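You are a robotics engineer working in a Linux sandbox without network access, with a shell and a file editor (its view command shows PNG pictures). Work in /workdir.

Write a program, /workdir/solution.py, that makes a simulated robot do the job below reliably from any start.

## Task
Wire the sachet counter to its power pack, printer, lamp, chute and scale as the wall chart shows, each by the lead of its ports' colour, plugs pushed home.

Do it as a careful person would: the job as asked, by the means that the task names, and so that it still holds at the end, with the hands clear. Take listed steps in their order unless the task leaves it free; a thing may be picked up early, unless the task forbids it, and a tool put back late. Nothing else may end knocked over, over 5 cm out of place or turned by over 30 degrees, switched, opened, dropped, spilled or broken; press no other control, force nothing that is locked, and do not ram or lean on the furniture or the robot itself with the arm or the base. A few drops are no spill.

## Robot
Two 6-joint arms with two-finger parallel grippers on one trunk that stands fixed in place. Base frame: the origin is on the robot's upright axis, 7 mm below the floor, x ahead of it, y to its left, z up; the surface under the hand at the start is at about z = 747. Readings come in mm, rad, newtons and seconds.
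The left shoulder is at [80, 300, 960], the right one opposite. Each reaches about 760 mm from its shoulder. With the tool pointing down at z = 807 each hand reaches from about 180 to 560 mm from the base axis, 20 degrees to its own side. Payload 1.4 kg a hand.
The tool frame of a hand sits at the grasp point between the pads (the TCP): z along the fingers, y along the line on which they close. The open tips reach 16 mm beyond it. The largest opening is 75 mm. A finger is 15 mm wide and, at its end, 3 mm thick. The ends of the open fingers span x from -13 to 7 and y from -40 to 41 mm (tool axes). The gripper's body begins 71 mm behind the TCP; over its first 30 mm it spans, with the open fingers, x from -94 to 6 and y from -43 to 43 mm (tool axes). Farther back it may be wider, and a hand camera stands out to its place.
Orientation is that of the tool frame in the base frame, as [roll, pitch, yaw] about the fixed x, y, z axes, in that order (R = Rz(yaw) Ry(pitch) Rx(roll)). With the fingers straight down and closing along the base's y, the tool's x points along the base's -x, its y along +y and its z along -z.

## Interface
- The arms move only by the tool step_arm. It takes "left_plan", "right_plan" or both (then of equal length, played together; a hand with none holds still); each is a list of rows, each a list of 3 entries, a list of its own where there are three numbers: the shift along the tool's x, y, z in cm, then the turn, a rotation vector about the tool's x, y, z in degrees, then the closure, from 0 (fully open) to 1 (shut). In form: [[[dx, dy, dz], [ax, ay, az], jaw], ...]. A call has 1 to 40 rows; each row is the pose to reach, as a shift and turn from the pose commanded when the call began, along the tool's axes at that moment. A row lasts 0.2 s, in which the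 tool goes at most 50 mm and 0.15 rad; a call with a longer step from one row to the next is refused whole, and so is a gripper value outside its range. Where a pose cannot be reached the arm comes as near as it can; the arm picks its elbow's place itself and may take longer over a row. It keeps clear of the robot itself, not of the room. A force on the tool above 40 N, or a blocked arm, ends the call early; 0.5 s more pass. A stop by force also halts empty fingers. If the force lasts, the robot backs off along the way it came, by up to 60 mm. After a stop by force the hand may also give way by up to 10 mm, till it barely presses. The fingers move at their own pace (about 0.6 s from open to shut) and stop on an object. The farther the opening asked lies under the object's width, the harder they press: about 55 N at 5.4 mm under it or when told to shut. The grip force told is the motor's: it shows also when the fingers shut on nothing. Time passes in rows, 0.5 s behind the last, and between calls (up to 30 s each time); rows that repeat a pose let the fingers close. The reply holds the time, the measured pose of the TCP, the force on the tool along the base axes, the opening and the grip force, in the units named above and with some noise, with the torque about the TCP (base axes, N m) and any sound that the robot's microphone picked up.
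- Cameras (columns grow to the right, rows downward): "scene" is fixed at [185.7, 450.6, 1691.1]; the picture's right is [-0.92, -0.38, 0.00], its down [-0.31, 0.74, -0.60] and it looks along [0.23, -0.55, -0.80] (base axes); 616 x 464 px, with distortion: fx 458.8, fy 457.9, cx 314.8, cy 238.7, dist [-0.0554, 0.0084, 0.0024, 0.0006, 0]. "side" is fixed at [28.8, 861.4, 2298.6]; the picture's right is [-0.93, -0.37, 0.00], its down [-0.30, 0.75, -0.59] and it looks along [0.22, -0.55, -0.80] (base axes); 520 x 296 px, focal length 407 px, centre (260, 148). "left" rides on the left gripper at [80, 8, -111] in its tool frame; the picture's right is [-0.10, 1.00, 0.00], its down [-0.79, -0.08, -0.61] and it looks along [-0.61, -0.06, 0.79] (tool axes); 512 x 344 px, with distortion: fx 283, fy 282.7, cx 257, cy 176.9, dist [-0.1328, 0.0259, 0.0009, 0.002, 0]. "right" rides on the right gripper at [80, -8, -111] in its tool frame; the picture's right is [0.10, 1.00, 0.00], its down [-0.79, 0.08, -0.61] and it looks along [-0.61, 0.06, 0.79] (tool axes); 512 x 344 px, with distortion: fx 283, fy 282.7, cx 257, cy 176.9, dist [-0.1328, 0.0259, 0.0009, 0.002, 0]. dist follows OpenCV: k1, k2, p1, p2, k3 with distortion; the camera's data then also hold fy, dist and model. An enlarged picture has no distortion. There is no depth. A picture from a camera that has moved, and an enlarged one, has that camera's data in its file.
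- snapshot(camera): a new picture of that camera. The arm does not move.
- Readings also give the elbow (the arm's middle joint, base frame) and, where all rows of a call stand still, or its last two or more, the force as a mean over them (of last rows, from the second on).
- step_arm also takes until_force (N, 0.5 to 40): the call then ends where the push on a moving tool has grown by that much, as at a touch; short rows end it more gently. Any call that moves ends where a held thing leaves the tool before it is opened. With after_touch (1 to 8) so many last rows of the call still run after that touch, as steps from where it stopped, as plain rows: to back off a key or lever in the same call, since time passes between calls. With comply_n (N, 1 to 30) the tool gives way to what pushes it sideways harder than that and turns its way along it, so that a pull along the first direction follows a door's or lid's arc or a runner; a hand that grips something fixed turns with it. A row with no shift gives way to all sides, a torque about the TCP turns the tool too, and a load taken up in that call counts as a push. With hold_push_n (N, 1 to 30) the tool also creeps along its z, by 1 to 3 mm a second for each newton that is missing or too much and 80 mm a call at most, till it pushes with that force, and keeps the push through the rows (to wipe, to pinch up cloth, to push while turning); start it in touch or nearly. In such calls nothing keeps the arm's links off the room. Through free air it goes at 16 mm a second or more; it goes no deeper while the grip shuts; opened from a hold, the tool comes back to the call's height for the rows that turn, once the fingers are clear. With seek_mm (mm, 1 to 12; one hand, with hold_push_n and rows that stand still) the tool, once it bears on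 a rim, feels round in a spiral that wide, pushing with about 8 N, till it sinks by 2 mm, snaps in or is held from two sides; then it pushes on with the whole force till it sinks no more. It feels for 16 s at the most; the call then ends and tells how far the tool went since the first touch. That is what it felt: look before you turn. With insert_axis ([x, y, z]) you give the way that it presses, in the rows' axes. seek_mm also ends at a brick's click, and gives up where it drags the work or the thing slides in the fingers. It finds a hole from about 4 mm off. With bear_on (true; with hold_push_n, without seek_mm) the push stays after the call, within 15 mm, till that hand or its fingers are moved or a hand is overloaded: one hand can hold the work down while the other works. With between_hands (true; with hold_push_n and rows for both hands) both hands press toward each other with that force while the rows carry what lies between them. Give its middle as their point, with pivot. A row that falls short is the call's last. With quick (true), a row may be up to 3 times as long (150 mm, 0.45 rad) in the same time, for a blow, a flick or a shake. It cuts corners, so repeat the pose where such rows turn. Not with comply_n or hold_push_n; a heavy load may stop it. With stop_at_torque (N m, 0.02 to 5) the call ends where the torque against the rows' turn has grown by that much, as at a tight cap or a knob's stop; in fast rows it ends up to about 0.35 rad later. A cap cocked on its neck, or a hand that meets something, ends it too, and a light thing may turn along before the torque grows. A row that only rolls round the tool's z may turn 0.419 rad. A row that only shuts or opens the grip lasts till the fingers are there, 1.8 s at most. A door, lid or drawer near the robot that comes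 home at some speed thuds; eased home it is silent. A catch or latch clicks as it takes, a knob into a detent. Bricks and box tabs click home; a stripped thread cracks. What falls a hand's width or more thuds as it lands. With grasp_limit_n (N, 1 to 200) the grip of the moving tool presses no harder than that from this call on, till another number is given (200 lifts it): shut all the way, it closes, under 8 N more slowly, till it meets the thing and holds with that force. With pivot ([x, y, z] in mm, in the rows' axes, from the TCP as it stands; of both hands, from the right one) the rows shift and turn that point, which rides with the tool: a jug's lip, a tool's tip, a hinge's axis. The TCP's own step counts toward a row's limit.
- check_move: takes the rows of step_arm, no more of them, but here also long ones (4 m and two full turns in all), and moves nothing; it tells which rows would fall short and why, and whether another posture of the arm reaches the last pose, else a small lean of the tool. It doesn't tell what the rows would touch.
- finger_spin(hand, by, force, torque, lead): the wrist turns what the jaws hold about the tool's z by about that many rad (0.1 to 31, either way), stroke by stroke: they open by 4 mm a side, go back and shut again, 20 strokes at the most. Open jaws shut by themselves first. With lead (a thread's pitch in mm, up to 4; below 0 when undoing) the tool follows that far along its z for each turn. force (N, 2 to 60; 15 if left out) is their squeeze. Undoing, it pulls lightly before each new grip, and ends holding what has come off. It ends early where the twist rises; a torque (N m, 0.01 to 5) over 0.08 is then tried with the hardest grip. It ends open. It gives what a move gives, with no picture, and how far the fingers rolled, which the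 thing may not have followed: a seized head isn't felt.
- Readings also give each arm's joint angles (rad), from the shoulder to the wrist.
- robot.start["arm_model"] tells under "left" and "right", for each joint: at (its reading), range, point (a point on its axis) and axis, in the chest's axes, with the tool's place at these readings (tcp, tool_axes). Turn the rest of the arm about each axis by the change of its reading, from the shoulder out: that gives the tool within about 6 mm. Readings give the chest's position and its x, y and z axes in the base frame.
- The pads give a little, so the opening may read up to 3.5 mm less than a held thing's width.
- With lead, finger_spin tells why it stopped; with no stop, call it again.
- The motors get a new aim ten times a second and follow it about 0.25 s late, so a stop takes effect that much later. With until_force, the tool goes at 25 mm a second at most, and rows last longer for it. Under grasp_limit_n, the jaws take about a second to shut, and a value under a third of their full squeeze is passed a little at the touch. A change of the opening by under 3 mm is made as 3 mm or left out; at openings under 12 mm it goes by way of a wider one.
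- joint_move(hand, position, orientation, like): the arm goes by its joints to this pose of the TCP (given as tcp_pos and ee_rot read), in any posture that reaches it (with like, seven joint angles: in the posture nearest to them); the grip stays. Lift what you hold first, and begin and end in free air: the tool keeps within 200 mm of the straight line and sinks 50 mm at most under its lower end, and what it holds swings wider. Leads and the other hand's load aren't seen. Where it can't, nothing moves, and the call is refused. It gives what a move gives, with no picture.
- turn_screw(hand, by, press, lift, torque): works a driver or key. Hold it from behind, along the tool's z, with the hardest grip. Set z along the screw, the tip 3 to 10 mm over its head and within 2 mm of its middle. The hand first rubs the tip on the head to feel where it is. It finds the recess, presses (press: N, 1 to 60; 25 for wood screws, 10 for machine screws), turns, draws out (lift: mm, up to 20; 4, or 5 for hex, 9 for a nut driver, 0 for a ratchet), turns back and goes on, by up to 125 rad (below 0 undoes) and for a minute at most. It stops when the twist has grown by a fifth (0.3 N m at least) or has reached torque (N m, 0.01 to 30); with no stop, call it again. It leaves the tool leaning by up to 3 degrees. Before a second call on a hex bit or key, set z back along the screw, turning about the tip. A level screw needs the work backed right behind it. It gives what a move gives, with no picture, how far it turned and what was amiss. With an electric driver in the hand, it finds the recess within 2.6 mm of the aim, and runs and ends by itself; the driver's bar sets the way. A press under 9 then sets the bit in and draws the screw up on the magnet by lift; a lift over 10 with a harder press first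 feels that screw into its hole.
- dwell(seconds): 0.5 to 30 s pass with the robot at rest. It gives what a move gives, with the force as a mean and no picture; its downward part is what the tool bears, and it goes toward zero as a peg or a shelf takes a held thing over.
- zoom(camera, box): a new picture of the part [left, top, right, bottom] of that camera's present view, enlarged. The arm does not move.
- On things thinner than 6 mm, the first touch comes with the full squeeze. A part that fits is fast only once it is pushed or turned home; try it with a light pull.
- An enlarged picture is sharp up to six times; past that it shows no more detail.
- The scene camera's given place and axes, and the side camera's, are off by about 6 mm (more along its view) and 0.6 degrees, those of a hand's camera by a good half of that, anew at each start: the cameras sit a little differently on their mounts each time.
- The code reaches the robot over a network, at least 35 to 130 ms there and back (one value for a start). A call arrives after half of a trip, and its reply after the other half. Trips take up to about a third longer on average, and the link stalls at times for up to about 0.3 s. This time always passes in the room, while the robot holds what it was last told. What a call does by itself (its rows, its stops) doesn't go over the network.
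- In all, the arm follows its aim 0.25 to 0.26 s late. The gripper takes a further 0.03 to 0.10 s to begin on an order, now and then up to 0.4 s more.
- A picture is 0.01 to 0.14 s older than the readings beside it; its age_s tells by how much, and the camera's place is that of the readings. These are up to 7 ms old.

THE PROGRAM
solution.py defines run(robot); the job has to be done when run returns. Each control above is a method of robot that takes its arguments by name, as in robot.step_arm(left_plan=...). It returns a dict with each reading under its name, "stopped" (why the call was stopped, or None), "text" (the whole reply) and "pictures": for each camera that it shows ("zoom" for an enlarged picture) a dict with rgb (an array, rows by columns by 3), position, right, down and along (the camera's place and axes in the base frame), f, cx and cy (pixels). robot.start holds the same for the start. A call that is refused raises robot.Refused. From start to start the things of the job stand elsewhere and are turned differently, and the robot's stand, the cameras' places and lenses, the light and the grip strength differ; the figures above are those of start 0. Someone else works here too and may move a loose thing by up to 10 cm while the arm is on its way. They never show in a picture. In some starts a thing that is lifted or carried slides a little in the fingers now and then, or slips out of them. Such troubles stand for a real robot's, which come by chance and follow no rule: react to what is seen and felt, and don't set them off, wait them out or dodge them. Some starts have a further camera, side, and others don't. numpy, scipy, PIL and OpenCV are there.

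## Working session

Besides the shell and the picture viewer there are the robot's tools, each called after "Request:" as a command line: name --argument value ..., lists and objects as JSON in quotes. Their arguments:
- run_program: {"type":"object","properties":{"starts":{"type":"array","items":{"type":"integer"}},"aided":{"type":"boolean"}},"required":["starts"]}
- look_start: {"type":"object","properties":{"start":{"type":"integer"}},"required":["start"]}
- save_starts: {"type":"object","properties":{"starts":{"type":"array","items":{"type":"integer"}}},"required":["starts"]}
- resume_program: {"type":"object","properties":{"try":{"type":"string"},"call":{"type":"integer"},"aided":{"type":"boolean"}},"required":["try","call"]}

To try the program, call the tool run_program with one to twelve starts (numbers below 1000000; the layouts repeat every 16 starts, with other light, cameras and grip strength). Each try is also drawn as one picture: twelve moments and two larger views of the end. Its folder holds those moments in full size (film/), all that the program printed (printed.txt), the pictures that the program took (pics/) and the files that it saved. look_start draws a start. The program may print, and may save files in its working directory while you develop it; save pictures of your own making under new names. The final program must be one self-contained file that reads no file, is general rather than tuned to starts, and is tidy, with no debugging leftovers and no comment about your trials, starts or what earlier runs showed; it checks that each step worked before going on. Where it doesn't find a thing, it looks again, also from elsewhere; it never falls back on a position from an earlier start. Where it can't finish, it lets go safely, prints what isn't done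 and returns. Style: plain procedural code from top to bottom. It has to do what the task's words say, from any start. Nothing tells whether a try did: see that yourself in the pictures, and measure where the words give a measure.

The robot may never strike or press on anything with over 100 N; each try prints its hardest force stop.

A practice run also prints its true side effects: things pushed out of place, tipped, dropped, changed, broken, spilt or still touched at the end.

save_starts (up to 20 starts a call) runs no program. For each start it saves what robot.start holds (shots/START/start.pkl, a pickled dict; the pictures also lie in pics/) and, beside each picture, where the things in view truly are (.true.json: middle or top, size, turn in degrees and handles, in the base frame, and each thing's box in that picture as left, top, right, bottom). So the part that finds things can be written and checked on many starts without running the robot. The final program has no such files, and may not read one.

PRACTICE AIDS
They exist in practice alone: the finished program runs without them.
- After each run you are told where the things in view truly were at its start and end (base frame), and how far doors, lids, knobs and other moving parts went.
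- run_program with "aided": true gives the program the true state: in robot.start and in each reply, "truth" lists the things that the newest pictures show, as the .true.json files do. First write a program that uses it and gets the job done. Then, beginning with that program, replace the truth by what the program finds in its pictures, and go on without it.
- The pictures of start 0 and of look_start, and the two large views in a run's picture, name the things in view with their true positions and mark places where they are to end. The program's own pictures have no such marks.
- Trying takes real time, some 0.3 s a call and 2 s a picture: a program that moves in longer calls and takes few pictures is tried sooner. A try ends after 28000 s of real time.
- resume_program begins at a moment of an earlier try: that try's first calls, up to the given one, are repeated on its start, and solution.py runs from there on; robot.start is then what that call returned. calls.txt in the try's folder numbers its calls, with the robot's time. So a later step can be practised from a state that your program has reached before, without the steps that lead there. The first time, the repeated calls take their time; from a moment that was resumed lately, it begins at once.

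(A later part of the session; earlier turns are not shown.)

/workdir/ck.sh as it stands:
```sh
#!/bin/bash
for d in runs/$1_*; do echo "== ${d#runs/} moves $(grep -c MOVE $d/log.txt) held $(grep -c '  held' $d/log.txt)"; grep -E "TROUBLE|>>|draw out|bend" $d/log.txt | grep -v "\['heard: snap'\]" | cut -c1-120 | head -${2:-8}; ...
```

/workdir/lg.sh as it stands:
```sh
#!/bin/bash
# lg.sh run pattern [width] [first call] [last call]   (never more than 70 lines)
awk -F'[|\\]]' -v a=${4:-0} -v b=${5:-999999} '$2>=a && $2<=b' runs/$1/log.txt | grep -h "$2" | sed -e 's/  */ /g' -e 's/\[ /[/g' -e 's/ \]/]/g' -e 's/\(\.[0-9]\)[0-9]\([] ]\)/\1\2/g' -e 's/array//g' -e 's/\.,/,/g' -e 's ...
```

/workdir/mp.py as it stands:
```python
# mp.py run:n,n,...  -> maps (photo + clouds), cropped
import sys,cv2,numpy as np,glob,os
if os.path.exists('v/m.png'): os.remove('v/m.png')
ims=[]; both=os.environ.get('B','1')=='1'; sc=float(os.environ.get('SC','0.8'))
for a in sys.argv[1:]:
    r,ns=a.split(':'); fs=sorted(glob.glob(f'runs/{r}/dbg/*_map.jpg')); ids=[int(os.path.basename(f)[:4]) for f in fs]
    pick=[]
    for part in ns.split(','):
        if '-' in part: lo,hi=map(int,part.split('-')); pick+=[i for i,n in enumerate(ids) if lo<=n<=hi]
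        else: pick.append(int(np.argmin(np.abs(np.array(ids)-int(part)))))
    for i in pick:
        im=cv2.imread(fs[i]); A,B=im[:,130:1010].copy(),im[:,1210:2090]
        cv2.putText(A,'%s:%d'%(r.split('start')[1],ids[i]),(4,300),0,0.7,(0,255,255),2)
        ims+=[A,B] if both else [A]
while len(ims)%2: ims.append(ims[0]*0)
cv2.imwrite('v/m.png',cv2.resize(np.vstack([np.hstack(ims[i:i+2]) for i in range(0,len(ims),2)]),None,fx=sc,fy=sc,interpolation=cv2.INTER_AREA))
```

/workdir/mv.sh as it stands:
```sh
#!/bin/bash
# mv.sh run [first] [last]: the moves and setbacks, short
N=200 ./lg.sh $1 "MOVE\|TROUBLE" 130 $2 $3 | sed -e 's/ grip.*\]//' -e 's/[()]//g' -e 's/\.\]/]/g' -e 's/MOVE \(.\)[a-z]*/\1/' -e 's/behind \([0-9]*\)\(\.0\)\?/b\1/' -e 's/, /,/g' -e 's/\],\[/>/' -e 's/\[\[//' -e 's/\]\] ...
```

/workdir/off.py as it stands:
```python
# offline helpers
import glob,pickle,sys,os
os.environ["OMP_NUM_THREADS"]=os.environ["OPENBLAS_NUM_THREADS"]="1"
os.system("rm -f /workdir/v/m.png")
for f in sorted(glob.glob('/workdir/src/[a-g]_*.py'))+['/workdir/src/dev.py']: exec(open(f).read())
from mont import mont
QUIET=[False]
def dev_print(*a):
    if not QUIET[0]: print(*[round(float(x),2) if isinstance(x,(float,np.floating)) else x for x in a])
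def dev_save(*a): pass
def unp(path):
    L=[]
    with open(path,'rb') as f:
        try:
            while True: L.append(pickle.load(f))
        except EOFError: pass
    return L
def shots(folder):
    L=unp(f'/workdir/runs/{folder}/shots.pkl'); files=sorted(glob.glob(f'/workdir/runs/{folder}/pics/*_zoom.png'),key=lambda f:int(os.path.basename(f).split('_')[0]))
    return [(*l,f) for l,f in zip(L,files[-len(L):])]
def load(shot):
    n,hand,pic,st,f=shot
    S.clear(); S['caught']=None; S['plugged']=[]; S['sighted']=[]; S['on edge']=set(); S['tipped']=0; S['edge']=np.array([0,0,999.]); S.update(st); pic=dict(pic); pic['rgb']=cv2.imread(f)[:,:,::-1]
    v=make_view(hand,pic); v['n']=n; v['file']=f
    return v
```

Request:
run_program --starts '[7000,7001,7002,7003,7004,7005,7006,7007,7008,7009,7010,7011]'

```text
start 7000: the program ran to its end; ended at 1157 s after 975 calls; force stops 0; side effects: none; picture: runs/068_start7000/film.png
truly, at the start (base frame, mm): black lead middle [398.0, 79.0, 742.0]; black plug middle [350.0, 282.0, 745.0], turned 43.0 degrees; black plug middle [396.0, -135.0, 745.0], turned 174.0 degrees; white lead middle [383.0, 79.0, 741.0]; white plug middle [396.0, 294.0, 745.0], turned -3.0 degrees; white plug middle [371.0, -136.0, 745.0], turned 177.0 degrees; yellow lead middle [218.0, -87.0, 742.0]; yellow plug middle [269.0, 107.0, 745.0], turned -38.0 degrees; yellow plug middle [289.0, -280.0, 745.0], turned -152.0 degrees; red lead middle [451.0, -81.0, 742.0]; red plug middle [438.0, 136.0, 745.0], turned 0.0 degrees; red plug middle [432.0, -293.0, 745.0], turned 158.0 degrees; blue lead middle [381.0, -59.0, 744.0]; blue plug middle [328.0, 112.0, 746.0], turned 61.0 degrees; blue plug middle [382.0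, -265.0, 745.0], turned -162.0 degrees; large check weight middle [420.0, 395.0, 771.0], turned 7.0 degrees
truly, at the end (base frame, mm): black lead middle [331.0, 197.0, 758.0]; black plug middle [422.0, 307.0, 779.0], turned -83.0 degrees; black plug middle [445.0, 110.0, 779.0], turned -83.0 degrees; white lead middle [333.0, 127.0, 757.0]; white plug middle [434.0, 205.0, 779.0], turned -83.0 degrees; white plug middle [451.0, 61.0, 779.0], turned -83.0 degrees; yellow lead middle [363.0, -93.0, 759.0]; yellow plug middle [460.0, 11.0, 779.0], turned -83.0 degrees; yellow plug middle [480.0, -158.0, 779.0], turned -83.0 degrees; red lead middle [374.0, -150.0, 757.0]; red plug middle [466.0, -38.0, 779.0], turned -83.0 degrees; red plug middle [491.0, -244.0, 779.0], turned -83.0 degrees; blue lead middle [396.0, -237.0, 761.0]; blue plug middle [471.0, -88.0, 779.0], turned -83.0 degrees; blue plug middle [504.0, -361.0, 779.0], turned -83.0 degrees; large check weight middle [420.0, 395.0, 771.0], turned 7.0 degrees
home 10 plugged 10 setbacks 0

start 7001: the program ran to its end; ended at 1770 s after 1457 calls; force stops 1, the hardest at 40 N; side effects: none; picture: runs/068_start7001/film.png
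truly, at the start (base frame, mm): black lead middle [373.0, 165.0, 738.0]; black plug middle [377.0, 362.0, 742.0], turned 36.0 degrees; black plug middle [297.0, -33.0, 742.0], turned 162.0 degrees; white lead middle [398.0, 125.0, 740.0]; white plug middle [448.0, 331.0, 742.0], turned -12.0 degrees; white plug middle [427.0, -74.0, 742.0], turned -138.0 degrees; yellow lead middle [283.0, 36.0, 738.0]; yellow plug middle [305.0, 247.0, 742.0], turned -8.0 degrees; yellow plug middle [357.0, -152.0, 742.0], turned -134.0 degrees; red lead middle [485.0, 174.0, 739.0]; red plug middle [482.0, 388.0, 742.0], turned 1.0 degrees; red plug middle [429.0, -29.0, 742.0], turned 152.0 degrees; blue lead middle [489.0, 42.0, 738.0]; blue plug middle [468.0, 258.0, 742.0], turned 6.0 degrees; blue plug middle [510.0, -175.0, 742.0], turned -174.0 degrees; large check weight middle [476.0, 524.0, 768.0], turned 6.0 degrees
truly, at the end (base frame, mm): black lead middle [381.0, 329.0, 756.0]; black plug middle [475.0, 436.0, 776.0], turned -84.0 degrees; black plug middle [495.0, 239.0, 776.0], turned -84.0 degrees; white lead middle [382.0, 256.0, 754.0]; white plug middle [485.0, 333.0, 775.0], turned -85.0 degrees; white plug middle [499.0, 189.0, 776.0], turned -84.0 degrees; yellow lead middle [406.0, 43.0, 755.0]; yellow plug middle [507.0, 139.0, 775.0], turned -85.0 degrees; yellow plug middle [523.0, -30.0, 776.0], turned -84.0 degrees; red lead middle [423.0, -42.0, 755.0]; red plug middle [511.0, 89.0, 776.0], turned -84.0 degrees; red plug middle [532.0, -117.0, 776.0], turned -85.0 degrees; blue lead middle [439.0, -109.0, 757.0]; blue plug middle [516.0, 39.0, 775.0], turned -84.0 degrees; blue plug middle [543.0, -234.0, 776.0], turned -85.0 degrees; large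 check weight middle [476.0, 524.0, 768.0], turned 6.0 degrees
home 10 plugged 10 setbacks 3

start 7002: the program ran to its end; ended at 1145 s after 932 calls; force stops 0; side effects: none; picture: runs/068_start7002/film.png
truly, at the start (base frame, mm): black lead middle [276.0, 40.0, 736.0]; black plug middle [308.0, 248.0, 737.0], turned -15.0 degrees; black plug middle [330.0, -157.0, 738.0], turned -142.0 degrees; white lead middle [460.0, 3.0, 734.0]; white plug middle [481.0, 214.0, 737.0], turned 18.0 degrees; white plug middle [459.0, -211.0, 737.0], turned -171.0 degrees; yellow lead middle [269.0, 5.0, 733.0]; yellow plug middle [268.0, 220.0, 737.0], turned -12.0 degrees; yellow plug middle [267.0, -210.0, 737.0], turned 170.0 degrees; red lead middle [440.0, 142.0, 733.0]; red plug middle [413.0, 355.0, 737.0], turned 16.0 degrees; red plug middle [408.0, -70.0, 737.0], turned 161.0 degrees; blue lead middle [358.0, -20.0, 733.0]; blue plug middle [368.0, 197.0, 737.0], turned -3.0 degrees; blue plug middle [348.0, -237.0, 737.0], turned 177.0 degrees
truly, at the end (base frame, mm): black lead middle [400.0, 287.0, 751.0]; black plug middle [511.0, 380.0, 771.0], turned -93.0 degrees; black plug middle [500.0, 182.0, 771.0], turned -93.0 degrees; white lead middle [393.0, 215.0, 749.0]; white plug middle [505.0, 278.0, 771.0], turned -95.0 degrees; white plug middle [497.0, 132.0, 771.0], turned -93.0 degrees; yellow lead middle [383.0, 6.0, 750.0]; yellow plug middle [497.0, 82.0, 771.0], turned -93.0 degrees; yellow plug middle [488.0, -87.0, 771.0], turned -93.0 degrees; red lead middle [384.0, -63.0, 749.0]; red plug middle [494.0, 32.0, 771.0], turned -93.0 degrees; red plug middle [483.0, -174.0, 771.0], turned -93.0 degrees;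 blue lead middle [391.0, -150.0, 754.0]; blue plug middle [491.0, -18.0, 771.0], turned -93.0 degrees; blue plug middle [476.0, -292.0, 771.0], turned -94.0 degrees; large check weight middle [525.0, 467.0, 763.0], turned -3.0 degrees
home 10 plugged 10 setbacks 0

start 7003: the program ran to its end; ended at 1079 s after 889 calls; force stops 0; side effects: none; picture: runs/068_start7003/film.png
truly, at the start (base frame, mm): black lead middle [384.0, 93.0, 746.0]; black plug middle [364.0, 287.0, 749.0], turned -18.0 degrees; black plug middle [351.0, -115.0, 750.0], turned 157.0 degrees; white lead middle [438.0, 28.0, 745.0]; white plug middle [438.0, 221.0, 750.0], turned -29.0 degrees; white plug middle [419.0, -183.0, 749.0], turned 162.0 degrees; yellow lead middle [281.0, -45.0, 745.0]; yellow plug middle [254.0, 169.0, 749.0], turned -11.0 degrees; yellow plug middle [312.0, -260.0, 749.0], turned -170.0 degrees; red lead middle [503.0, -73.0, 745.0]; red plug middle [506.0, 145.0, 749.0], turned -1.0 degrees; red plug middle [501.0, -291.0, 749.0], turned 178.0 degrees; blue lead middle [380.0, -7.0, 746.0]; blue plug middle [408.0, 208.0, 750.0], turned -12.0 degrees; blue plug middle [374.0, -224.0, 749.0], turned -180.0 degrees; large check weight middle [511.0, 410.0, 775.0], turned 2.0 degrees
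truly, at the end (base frame, mm): black lead middle [413.0, 238.0, 766.0]; black plug middle [505.0, 322.0, 783.0], turned -89.0 degrees; black plug middle [511.0, 124.0, 784.0], turned -101.0 degrees; white lead middle [422.0, 105.0, 761.0]; white plug middle [508.0, 219.0, 783.0], turned -88.0 degrees; white plug middle [512.0, 74.0, 783.0], turned -87.0 degrees; yellow lead middle [409.0, -65.0, 763.0]; yellow plug middle [517.0, 24.0, 783.0], turned -88.0 degrees; yellow plug middle [523.0, -146.0, 783.0], turned -88.0 degrees; red lead middle [418.0, -126.0, 760.0]; red plug middle [519.0, -26.0, 782.0], turned -89.0 degrees; red plug middle [526.0, -233.0, 783.0], turned -88.0 degrees; blue lead middle [432.0, -213.0, 763.0]; blue plug middle [519.0, -76.0, 783.0], turned -88.0 degrees; blue plug middle [529.0, -350.0, 783.0], turned -89.0 degrees; large check weight middle [511.0, 410.0, 775.0], turned 2.0 degrees
home 10 plugged 10 setbacks 0

start 7004: the program ran to its end; ended at 1165 s after 963 calls; force stops 0; side effects: none; picture: runs/068_start7004/film.png
truly, at the start (base frame, mm): black lead middle [342.0, 70.0, 749.0]; black plug middle [375.0, 283.0, 752.0], turned -9.0 degrees; black plug middle [308.0, -143.0, 752.0], turned 171.0 degrees; white lead middle [406.0, -111.0, 748.0]; white plug middle [390.0, 103.0, 752.0], turned 8.0 degrees; white plug middle [387.0, -325.0, 752.0], turned 171.0 degrees; yellow lead middle [270.0, -100.0, 748.0]; yellow plug middle [269.0, 115.0, 752.0], turned -12.0 degrees; yellow plug middle [293.0, -314.0, 752.0], turned 178.0 degrees; red lead middle [452.0, -95.0, 748.0]; red plug middle [431.0, 116.0, 752.0], turned 27.0 degrees; red plug middle [409.0, -304.0, 752.0], turned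 161.0 degrees; blue lead middle [348.0, -20.0, 750.0]; blue plug middle [306.0, 181.0, 752.0], turned 22.0 degrees; blue plug middle [347.0, -230.0, 752.0], turned 174.0 degrees; large check weight middle [461.0, 370.0, 777.0], turned 3.0 degrees
truly, at the end (base frame, mm): black lead middle [357.0, 193.0, 765.0]; black plug middle [456.0, 282.0, 785.0], turned -87.0 degrees; black plug middle [466.0, 85.0, 785.0], turned -89.0 degrees; white lead middle [363.0, 128.0, 763.0]; white plug middle [461.0, 180.0, 785.0], turned -88.0 degrees; white plug middle [469.0, 34.0, 785.0], turned -87.0 degrees; yellow lead middle [369.0, -103.0, 764.0]; yellow plug middle [474.0, -15.0, 785.0], turned -87.0 degrees; yellow plug middle [483.0, -185.0, 785.0], turned -87.0 degrees; red lead middle [379.0, -167.0, 764.0]; red plug middle [477.0, -65.0, 785.0], turned -87.0 degrees; red plug middle [487.0, -272.0, 785.0], turned -87.0 degrees; blue lead middle [399.0, -245.0, 774.0]; blue plug middle [479.0, -116.0, 785.0], turned -87.0 degrees; blue plug middle [493.0, -390.0, 785.0], turned -88.0 degrees; large check weight middle [461.0, 370.0, 777.0], turned 3.0 degrees
home 10 plugged 10 setbacks 2

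start 7005: the program ran to its end; ended at 1166 s after 938 calls; force stops 0; side effects: none; picture: runs/068_start7005/film.png
truly, at the start (base frame, mm): black lead middle [317.0, 108.0, 739.0]; black plug middle [268.0, 310.0, 743.0], turned 28.0 degrees; black plug middle [315.0, -105.0, 743.0], turned -177.0 degrees; white lead middle [382.0, 210.0, 739.0]; white plug middle [305.0, 409.0, 743.0], turned 17.0 degrees; white plug middle [402.0, 6.0, 743.0], turned 164.0 degrees; yellow lead middle [272.0, 1.0, 739.0]; yellow plug middle [227.0, 214.0, 743.0], turned 8.0 degrees; yellow plug middle [306.0, -214.0, 743.0], turned -171.0 degrees; red lead middle [439.0, 50.0, 739.0]; red plug middle [418.0, 266.0, 743.0], turned 14.0 degrees; red plug middle [434.0, -168.0, 743.0], turned -179.0 degrees; blue lead middle [343.0, -3.0, 739.0]; blue plug middle [341.0, 211.0, 743.0], turned 2.0 degrees; blue plug middle [413.0, -196.0, 743.0], turned -137.0 degrees; large check weight middle [432.0, 499.0, 769.0], turned 6.0 degrees
truly, at the end (base frame, mm): black lead middle [339.0, 297.0, 756.0]; black plug middle [432.0, 410.0, 776.0], turned -84.0 degrees; black plug middle [454.0, 213.0, 777.0], turned -84.0 degrees; white lead middle [342.0, 226.0, 755.0]; white plug middle [443.0, 308.0, 776.0], turned -84.0 degrees; white plug middle [459.0, 163.0, 776.0], turned -83.0 degrees; yellow lead middle [366.0, 20.0, 755.0]; yellow plug middle [467.0, 114.0, 777.0], turned -84.0 degrees; yellow plug middle [485.0, -55.0, 777.0], turned -84.0 degrees; red lead middle [379.0, -48.0, 755.0]; red plug middle [472.0, 64.0, 777.0], turned -84.0 degrees; red plug middle [495.0, -142.0, 777.0], turned -84.0 degrees; blue lead middle [405.0, -139.0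, 763.0]; blue plug middle [477.0, 14.0, 776.0], turned -84.0 degrees; blue plug middle [507.0, -259.0, 777.0], turned -83.0 degrees; large check weight middle [432.0, 499.0, 769.0], turned 6.0 degrees
home 10 plugged 10 setbacks 0

start 7006: the program ran to its end; ended at 1301 s after 1084 calls; force stops 0; side effects: none; picture: runs/068_start7006/film.png
truly, at the start (base frame, mm): black lead middle [405.0, 67.0, 749.0]; black plug middle [353.0, 261.0, 751.0], turned -23.0 degrees; black plug middle [416.0, -135.0, 751.0], turned 157.0 degrees; white lead middle [348.0, -17.0, 747.0]; white plug middle [366.0, 198.0, 751.0], turned -5.0 degrees; white plug middle [334.0, -232.0, 751.0], turned 177.0 degrees; yellow lead middle [308.0, -97.0, 747.0]; yellow plug middle [284.0, 119.0, 751.0], turned 9.0 degrees; yellow plug middle [328.0, -315.0, 751.0], turned -174.0 degrees; red lead middle [440.0, -95.0, 747.0]; red plug middle [479.0, 118.0, 751.0], turned -10.0 degrees; red plug middle [359.0, -293.0, 751.0], turned 145.0 degrees; blue lead middle [346.0, -70.0, 749.0]; blue plug middle [315.0, 129.0, 752.0], turned 29.0 degrees; blue plug middle [244.0, -235.0, 751.0], turned 117.0 degrees; large check weight middle [530.0, 343.0, 776.0], turned -9.0 degrees
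truly, at the end (base frame, mm): black lead middle [388.0, 160.0, 765.0]; black plug middle [507.0, 258.0, 784.0], turned -99.0 degrees; black plug middle [476.0, 62.0, 785.0], turned -99.0 degrees; white lead middle [371.0, 102.0, 763.0]; white plug middle [491.0, 157.0, 784.0], turned -101.0 degrees; white plug middle [469.0, 13.0, 784.0], turned -99.0 degrees; yellow lead middle [341.0, -109.0, 764.0]; yellow plug middle [463.0, -37.0, 784.0], turned -99.0 degrees; yellow plug middle [437.0, -205.0, 785.0], turned -99.0 degrees; red lead middle [340.0, -166.0, 762.0]; red plug middle [456.0, -86.0, 784.0], turned -99.0 degrees; red plug middle [424.0, -291.0, 784.0], turned -99.0 degrees; blue lead middle [335.0, -258.0, 767.0]; blue plug middle [448.0, -136.0, 784.0], turned -99.0 degrees; blue plug middle [405.0, -407.0, 784.0], turned -99.0 degrees; large check weight middle [530.0, 343.0, 776.0], turned -9.0 degrees
home 10 plugged 10 setbacks 0

start 7007: the program ran to its end; ended at 1242 s after 1058 calls; force stops 0; side effects: none; picture: runs/068_start7007/film.png
truly, at the start (base frame, mm): black lead middle [319.0, 50.0, 750.0]; black plug middle [342.0, 263.0, 752.0], turned -2.0 degrees; black plug middle [328.0, -162.0, 752.0], turned -163.0 degrees; white lead middle [405.0, -115.0, 748.0]; white plug middle [366.0, 94.0, 752.0], turned 11.0 degrees; white plug middle [377.0, -320.0, 752.0], turned 157.0 degrees; yellow lead middle [246.0, -88.0, 748.0]; yellow plug middle [303.0, -290.0, 752.0], turned -142.0 degrees; red lead middle [454.0, -89.0, 748.0]; red plug middle [430.0, 127.0, 752.0], turned 6.0 degrees; red plug middle [452.0, -305.0, 752.0], turned 171.0 degrees; blue lead middle [325.0, -53.0, 749.0]; blue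 plug middle [342.0, -270.0, 752.0], turned -179.0 degrees; large check weight middle [464.0, 374.0, 777.0], turned 3.0 degrees; large check weight middle [461.0, 428.0, 777.0], turned 3.0 degrees; small check weight middle [458.0, 482.0, 769.0], turned 3.0 degrees
truly, at the end (base frame, mm): black lead middle [360.0, 188.0, 766.0]; black plug middle [459.0, 286.0, 785.0], turned -87.0 degrees; black plug middle [470.0, 88.0, 785.0], turned -87.0 degrees; white lead middle [366.0, 138.0, 768.0]; white plug middle [462.0, 183.0, 786.0], turned -88.0 degrees; white plug middle [471.0, 39.0, 785.0], turned -91.0 degrees; yellow lead middle [406.0, -134.0, 784.0]; yellow plug middle [477.0, -12.0, 786.0], turned -86.0 degrees; yellow plug middle [486.0, -182.0, 785.0], turned -87.0 degrees; red lead middle [381.0, -171.0, 763.0]; red plug middle [480.0, -62.0, 785.0], turned -87.0 degrees; red plug middle [491.0, -269.0, 785.0], turned -87.0 degrees; blue lead middle [396.0, -252.0, 767.0]; blue plug middle [482.0, -112.0, 785.0], turned -87.0 degrees; blue plug middle [496.0, -386.0, 785.0], turned -87.0 degrees; large check weight middle [464.0, 374.0, 777.0], turned 3.0 degrees
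home 10 plugged 10 setbacks 0

start 7008: the program ran to its end; ended at 1196 s after 984 calls; force stops 0; side effects: none; picture: runs/068_start7008/film.png
truly, at the start (base frame, mm): black lead middle [291.0, 24.0, 750.0]; black plug middle [366.0, 216.0, 753.0], turned -2.0 degrees; black plug middle [212.0, -173.0, 753.0], turned 161.0 degrees; white lead middle [375.0, 27.0, 749.0]; white plug middle [389.0, 238.0, 753.0], turned 11.0 degrees; white plug middle [320.0, -181.0, 753.0], turned 169.0 degrees; yellow lead middle [230.0, -98.0, 750.0]; yellow plug middle [274.0, 112.0, 753.0], turned 3.0 degrees; yellow plug middle [181.0, -308.0, 753.0], turned 180.0 degrees; red lead middle [397.0, -138.0, 749.0]; red plug middle [445.0, 74.0, 753.0], turned -13.0 degrees; red plug middle [375.0, -354.0, 753.0], turned -180.0 degrees; blue lead middle [286.0, -120.0, 749.0]; blue plug middle [343.0, 85.0, 753.0], turned -8.0 degrees; blue plug middle [281.0, -327.0, 753.0], turned -162.0 degrees; large check weight middle [531.0, 323.0, 779.0], turned -12.0 degrees
truly, at the end (base frame, mm): black lead middle [388.0, 173.0, 767.0]; black plug middle [503.0, 239.0, 787.0], turned -102.0 degrees; black plug middle [464.0, 45.0, 787.0], turned -102.0 degrees; white lead middle [363.0, 96.0, 764.0]; white plug middle [483.0, 138.0, 787.0], turned -102.0 degrees; white plug middle [453.0, -4.0, 786.0], turned -101.0 degrees; yellow lead middle [321.0, -117.0, 767.0]; yellow plug middle [446.0, -54.0, 787.0], turned -102.0 degrees; yellow plug middle [412.0, -220.0, 787.0], turned -102.0 degrees; red lead middle [316.0, -175.0, 764.0]; red plug middle [436.0, -103.0, 787.0], turned -102.0 degrees; red plug middle [394.0, -306.0, 787.0],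 turned -102.0 degrees; blue lead middle [307.0, -269.0, 769.0]; blue plug middle [425.0, -152.0, 787.0], turned -101.0 degrees; blue plug middle [370.0, -421.0, 787.0], turned -103.0 degrees; large check weight middle [531.0, 323.0, 779.0], turned -12.0 degrees
home 10 plugged 10 setbacks 0

start 7009: the program ran to its end; ended at 1152 s after 957 calls; force stops 0; side effects: none; picture: runs/068_start7009/film.png
truly, at the start (base frame, mm): black lead middle [346.0, -53.0, 735.0]; black plug middle [353.0, 159.0, 738.0], turned -21.0 degrees; black plug middle [336.0, -267.0, 738.0], turned 167.0 degrees; white lead middle [366.0, -12.0, 737.0]; white plug middle [447.0, 159.0, 738.0], turned -53.0 degrees; white plug middle [399.0, -209.0, 738.0], turned -175.0 degrees; yellow lead middle [226.0, -67.0, 731.0]; yellow plug middle [265.0, 119.0, 738.0], turned -61.0 degrees; yellow plug middle [311.0, -257.0, 738.0], turned -143.0 degrees; red lead middle [455.0, -9.0, 736.0]; red plug middle [497.0, 183.0, 738.0], turned -39.0 degrees; red plug middle [525.0, -208.0, 738.0], turned -154.0 degrees; blue lead middle [490.0, -91.0, 735.0]; blue plug middle [508.0, 125.0, 738.0], turned -5.0 degrees; blue plug middle [472.0, -308.0, 738.0], turned 175.0 degrees; large check weight middle [506.0, 395.0, 764.0], turned 4.0 degrees
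truly, at the end (base frame, mm): black lead middle [406.0, 203.0, 755.0]; black plug middle [503.0, 306.0, 772.0], turned 94.0 degrees; black plug middle [517.0, 109.0, 772.0], turned 94.0 degrees; white lead middle [408.0, 116.0, 749.0]; white plug middle [510.0, 204.0, 772.0], turned -86.0 degrees; white plug middle [520.0, 59.0, 772.0], turned -86.0 degrees; yellow lead middle [423.0, -92.0, 751.0]; yellow plug middle [527.0, 9.0, 772.0], turned -86.0 degrees; yellow plug middle [539.0, -160.0, 772.0], turned -86.0 degrees; red lead middle [433.0, -151.0, 750.0]; red plug middle [530.0, -40.0, 772.0], turned -86.0 degrees; red plug middle [545.0, -247.0, 772.0], turned -86.0 degrees; blue lead middle [452.0, -230.0, 754.0]; blue plug middle [533.0, -90.0, 772.0], turned -86.0 degrees; blue plug middle [553.0, -365.0, 772.0], turned -86.0 degrees; large check weight middle [506.0, 395.0, 764.0], turned 4.0 degrees
home 10 plugged 10 setbacks 0

start 7010: the program ran to its end; ended at 1166 s after 943 calls; force stops 0; side effects: none; picture: runs/068_start7010/film.png
truly, at the start (base frame, mm): black lead middle [414.0, 50.0, 742.0]; black plug middle [360.0, 251.0, 746.0], turned 32.0 degrees; black plug middle [403.0, -163.0, 746.0], turned 171.0 degrees; white lead middle [454.0, -104.0, 742.0]; white plug middle [450.0, 110.0, 746.0], turned -4.0 degrees; white plug middle [468.0, -317.0, 746.0], turned 178.0 degrees; yellow lead middle [198.0, -87.0, 742.0]; yellow plug middle [252.0, 112.0, 746.0], turned -27.0 degrees; yellow plug middle [266.0, -274.0, 746.0], turned -144.0 degrees; red lead middle [468.0, -16.0, 744.0]; red plug middle [483.0, 201.0, 746.0], turned -1.0 degrees; red plug middle [426.0, -229.0, 746.0], turned 162.0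 degrees; blue lead middle [358.0, -74.0, 742.0]; blue plug middle [402.0, 131.0, 746.0], turned -6.0 degrees; blue plug middle [397.0, -270.0, 746.0], turned -147.0 degrees; large check weight middle [490.0, 376.0, 771.0], turned -1.0 degrees
truly, at the end (base frame, mm): black lead middle [372.0, 190.0, 760.0]; black plug middle [479.0, 288.0, 779.0], turned -91.0 degrees; black plug middle [475.0, 90.0, 779.0], turned -91.0 degrees; white lead middle [366.0, 118.0, 758.0]; white plug middle [477.0, 185.0, 779.0], turned -92.0 degrees; white plug middle [474.0, 40.0, 779.0], turned -91.0 degrees; yellow lead middle [365.0, -100.0, 759.0]; yellow plug middle [475.0, -10.0, 779.0], turned -91.0 degrees; yellow plug middle [472.0, -180.0, 779.0], turned -91.0 degrees; red lead middle [368.0, -158.0, 759.0]; red plug middle [474.0, -60.0, 779.0], turned -91.0 degrees; red plug middle [470.0, -267.0, 779.0], turned -91.0 degrees; blue lead middle [377.0, -246.0, 762.0]; blue plug middle [473.0, -110.0, 779.0], turned -91.0 degrees; blue plug middle [467.0, -385.0, 779.0], turned -92.0 degrees; large check weight middle [490.0, 376.0, 771.0], turned -1.0 degrees
home 10 plugged 10 setbacks 0

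start 7011: the program ran to its end; ended at 1172 s after 990 calls; force stops 0; side effects: none; picture: runs/068_start7011/film.png
truly, at the start (base frame, mm): black lead middle [333.0, 90.0, 744.0]; black plug middle [360.0, 301.0, 746.0], turned -11.0 degrees; black plug middle [369.0, -117.0, 746.0], turned -155.0 degrees; white lead middle [404.0, -65.0, 742.0]; white plug middle [380.0, 145.0, 746.0], turned 21.0 degrees; white plug middle [371.0, -276.0, 746.0], turned 169.0 degrees; yellow lead middle [260.0, -65.0, 742.0]; yellow plug middle [211.0, 146.0, 746.0], turned 10.0 degrees; yellow plug middle [276.0, -278.0, 746.0], turned 171.0 degrees; red lead middle [433.0, 51.0, 742.0]; red plug middle [424.0, 264.0, 746.0], turned -9.0 degrees; red plug middle [472.0, -162.0, 746.0], turned -173.0 degrees; blue lead middle [312.0, -58.0, 742.0]; blue plug middle [299.0, 155.0, 746.0], turned 18.0 degrees; blue plug middle [301.0, -275.0, 746.0], turned 179.0 degrees; large check weight middle [460.0, 400.0, 771.0], turned 2.0 degrees
truly, at the end (base frame, mm): black lead middle [356.0, 201.0, 758.0]; black plug middle [455.0, 312.0, 779.0], turned -87.0 degrees; black plug middle [463.0, 114.0, 779.0], turned -88.0 degrees; white lead middle [357.0, 159.0, 759.0]; white plug middle [459.0, 209.0, 779.0], turned -88.0 degrees; white plug middle [465.0, 64.0, 779.0], turned -88.0 degrees; yellow lead middle [363.0, -71.0, 759.0]; yellow plug middle [469.0, 14.0, 779.0], turned -88.0 degrees; yellow plug middle [477.0, -156.0, 779.0], turned -87.0 degrees; red lead middle [371.0, -145.0, 757.0]; red plug middle [471.0, -36.0, 779.0], turned -88.0 degrees; red plug middle [480.0, -242.0, 779.0], turned -87.0 degrees; blue lead middle [386.0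, -227.0, 762.0]; blue plug middle [473.0, -86.0, 779.0], turned -87.0 degrees; blue plug middle [485.0, -360.0, 779.0], turned -88.0 degrees; large check weight middle [460.0, 400.0, 771.0], turned 2.0 degrees
home 10 plugged 10 setbacks 1
```

```bash
cd /workdir && ./ck.sh 068; grep "seated" runs/068_start7003/log.txt | tail -10; n=$(grep "seated 0 " runs/068_start7003/log.txt | tail -1 | sed 's/.*|\([0-9]*\)\].*/\1/'); ls runs/068_start7003/pics | tail -12; python3 - <<E
exec(open('off.py').read())
sh=[s for s in shots('068_start7003') if s[0]<=$n][-2:]
cv2.imwrite('v/m.png',np.hstack([cv2.resize(cv2.imread(s[4])[::-1,::-1],(500,400)) for s in sh]))
E
```

```text
== 068_start7000 moves 18 held 12
== 068_start7001 moves 31 held 12
[754.2|620] TROUBLE the blue plug sits askew in the fingers 
[884.5|725] TROUBLE another lead is in the way of the blue one 
[1083.2|889]    >> ['stopped in row 1 (left hand): the force on the tool passed its limit at 40 N (the readings are from
[1607.7|1318] TROUBLE the yellow lead does not lie as it seemed to 
== 068_start7002 moves 17 held 11
== 068_start7003 moves 16 held 11
== 068_start7004 moves 18 held 12
[754.1|624] TROUBLE the fingers do not hold the blue lead 
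[896.1|738] TROUBLE no room to take the blue lead 
== 068_start7005 moves 17 held 14
== 068_start7006 moves 21 held 12
== 068_start7007 moves 19 held 15
== 068_start7008 moves 19 held 10
== 068_start7009 moves 17 held 14
== 068_start7010 moves 18 held 10
== 068_start7011 moves 19 held 11
[713.0|601] TROUBLE another lead is in the way of the black one 
[1031.4|847] seated 9 0.32 [1.38, 1.38, 1.26, 0.5]
[1035.3|851] seated 8 0.37 [1.61, 1.61, 1.61, 0.55]
[1038.7|855] seated 7 0.13 [1.43, 1.45, 1.42, 0.57]
[1042.0|859] seated 4 0.71 [1.18, 1.19, 1.09, 0.54]
[1045.3|863] seated 3 1.07 [1.38, 1.39, 1.4, 0.49]
[1060.3|871] seated 2 0.73 [1.4, 1.41, 1.42, 0.47]
[1063.4|875] seated 1 1.46 [1.57, 1.58, 1.58, 0.95]
[1066.7|879] seated 0 -1.13 [1.16, 1.13, 1.05, 0.2]
[1070.2|883] seated 6 0.64 [1.59, 1.61, 1.59, 0.99]
[1073.7|887] seated 5 0.45 [1.27, 1.26, 1.26, 0.53]
934_zoom.json
934_zoom.png
935_zoom.json
935_zoom.png
938_zoom.json
938_zoom.png
939_zoom.json
939_zoom.png
942_zoom.json
942_zoom.png
943_zoom.json
943_zoom.png
```

View /workdir/v/m.png

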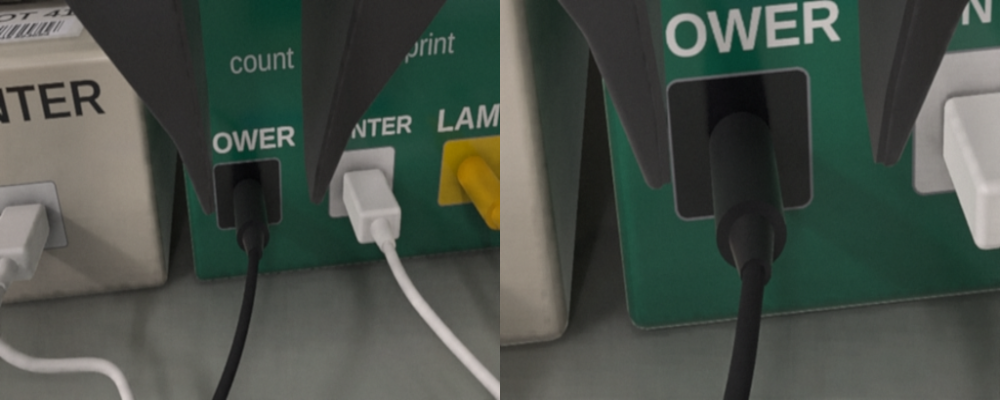

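```bash
cd /workdir && grep -v "  plug \|  end\|check" runs/068_start7001/log.txt | awk -F'[|\\]]' '$2>=868 && $2<=900' | cut -c1-220; ./mv.sh 068_start7001 | sed -n 10,40p; B=0 SC=0.8 python3 mp.py 068_start7001:560-930
```

```text
[1056.1|873] MOVE left white 6 behind 0 [array([-49., 212.,  70.]), array([-150.,  165.,   80.])] grip [-0.  -0.4 -0.9] 101 
[1067.5|877]   again [  0.  -4. -13.] 50.0
[1069.7|878]     steer [  60.  195.    0. -168.   14.   51.] [  58.  201.    8. -185.   10.   46.] [-0.05  1.31 -0.05 -5.31  0.34 -3.34]
[1070.9|879]     steer [  0.   0.   0. -24.   0.   0.] [ -1.  -0.  -1. -26.  -1.  -0.] [-0.2  -0.2  -0.1   1.12 -0.31 -0.57]
[1072.5|880]     steer [  3.  58.   0. -67.   0.   0.] [  5.  60.  -0. -62.  -1.  -0.] [-0.27 -0.36 -0.33 -1.94 -0.08 -0.98]
[1073.3|881]     steer [  3.   9.   0. -16.   7.   6.] [ 6.  2.  1. -6. 13.  7.] [ 0.27 -0.53 -0.02 -1.77  0.23  1.09]
[1074.4|882]   down [ 0.19 -0.26 -0.18 -2.55  0.14  0.63]
[1075.8|883]   shut 17.6 0.56
[1082.4|888]     steer [ -7.  71.  -0. -89.   0.  -9.] [ -3.  58.   0. -68.   6.  -3.] [ 0.19 -0.33 -0.   -2.95  0.33  1.65]
[1082.4|888]   laid 62.0 [ 0.19 -0.33 -0.   -3.02  0.29  1.61] 16.4
[1083.2|889]    >> ['stopped in row 1 (left hand): the force on the tool passed its limit at 40 N (the readings are from after the stop); the commanded pose is now the measured one']
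[451] r blue 4 b195 -170,-249,72>-168,-304,60 89 
[486] r blue 4 b75 -148,-182,71>-197,-234,100 58 
[526] l blue 4 b105 -196,-237,72>-228,-213,80 70 
[563] r blue 4 b60 -204,-182,34>-210,-285,0 40 
[598] l blue 4 b0 -154,-270,10 5  ! blue plug sits askew in fingers 
[648] r blue 4 b225 -180,-275,95>-151,-307,100 100 
[684] r blue 4 b225 -183,-299,88>-169,-357,80 96 
[721] l blue 4 b75 -168,-189,50>-203,-159,80 68  ! another lead is in way of blue one 
[749] r blue 4 b180 -205,-285,80>-199,-337,100 91 
[784] r blue 4 b180 -222,-330,90>-199,-437,100 67 
[821] r blue 4 b0 -191,-260,50 30 
[873] l white 6 b0 -49,212,70>-150,165,80 101 
[914] l white 6 b0 -153,167,80 3 
[968] l white 1 b105 -138,-55,-88>-150,57,-40 41 
[1006] l white 1 b0 -70,-10,-25 0 
[1060] l black 5 b0 -121,234,120>-150,290,20 104 
[1098] l black 5 b0 -146,292,30 1 
[1152] l black 0 b0 -239,-16,-100>-170,15,-120 20 
[1193] l black 0 b0 -172,8,-75 3 
[1245] l yellow 7 b0 -247,-296,-80 89 
[1314] r yellow 2 b0 -222,139,85 8  ! yellow MOVED 
[1341] l yellow 2 b0 -221,138,85>-150,15,40 16 
[1378] l yellow 2 b0 -153,13,40 19 
```

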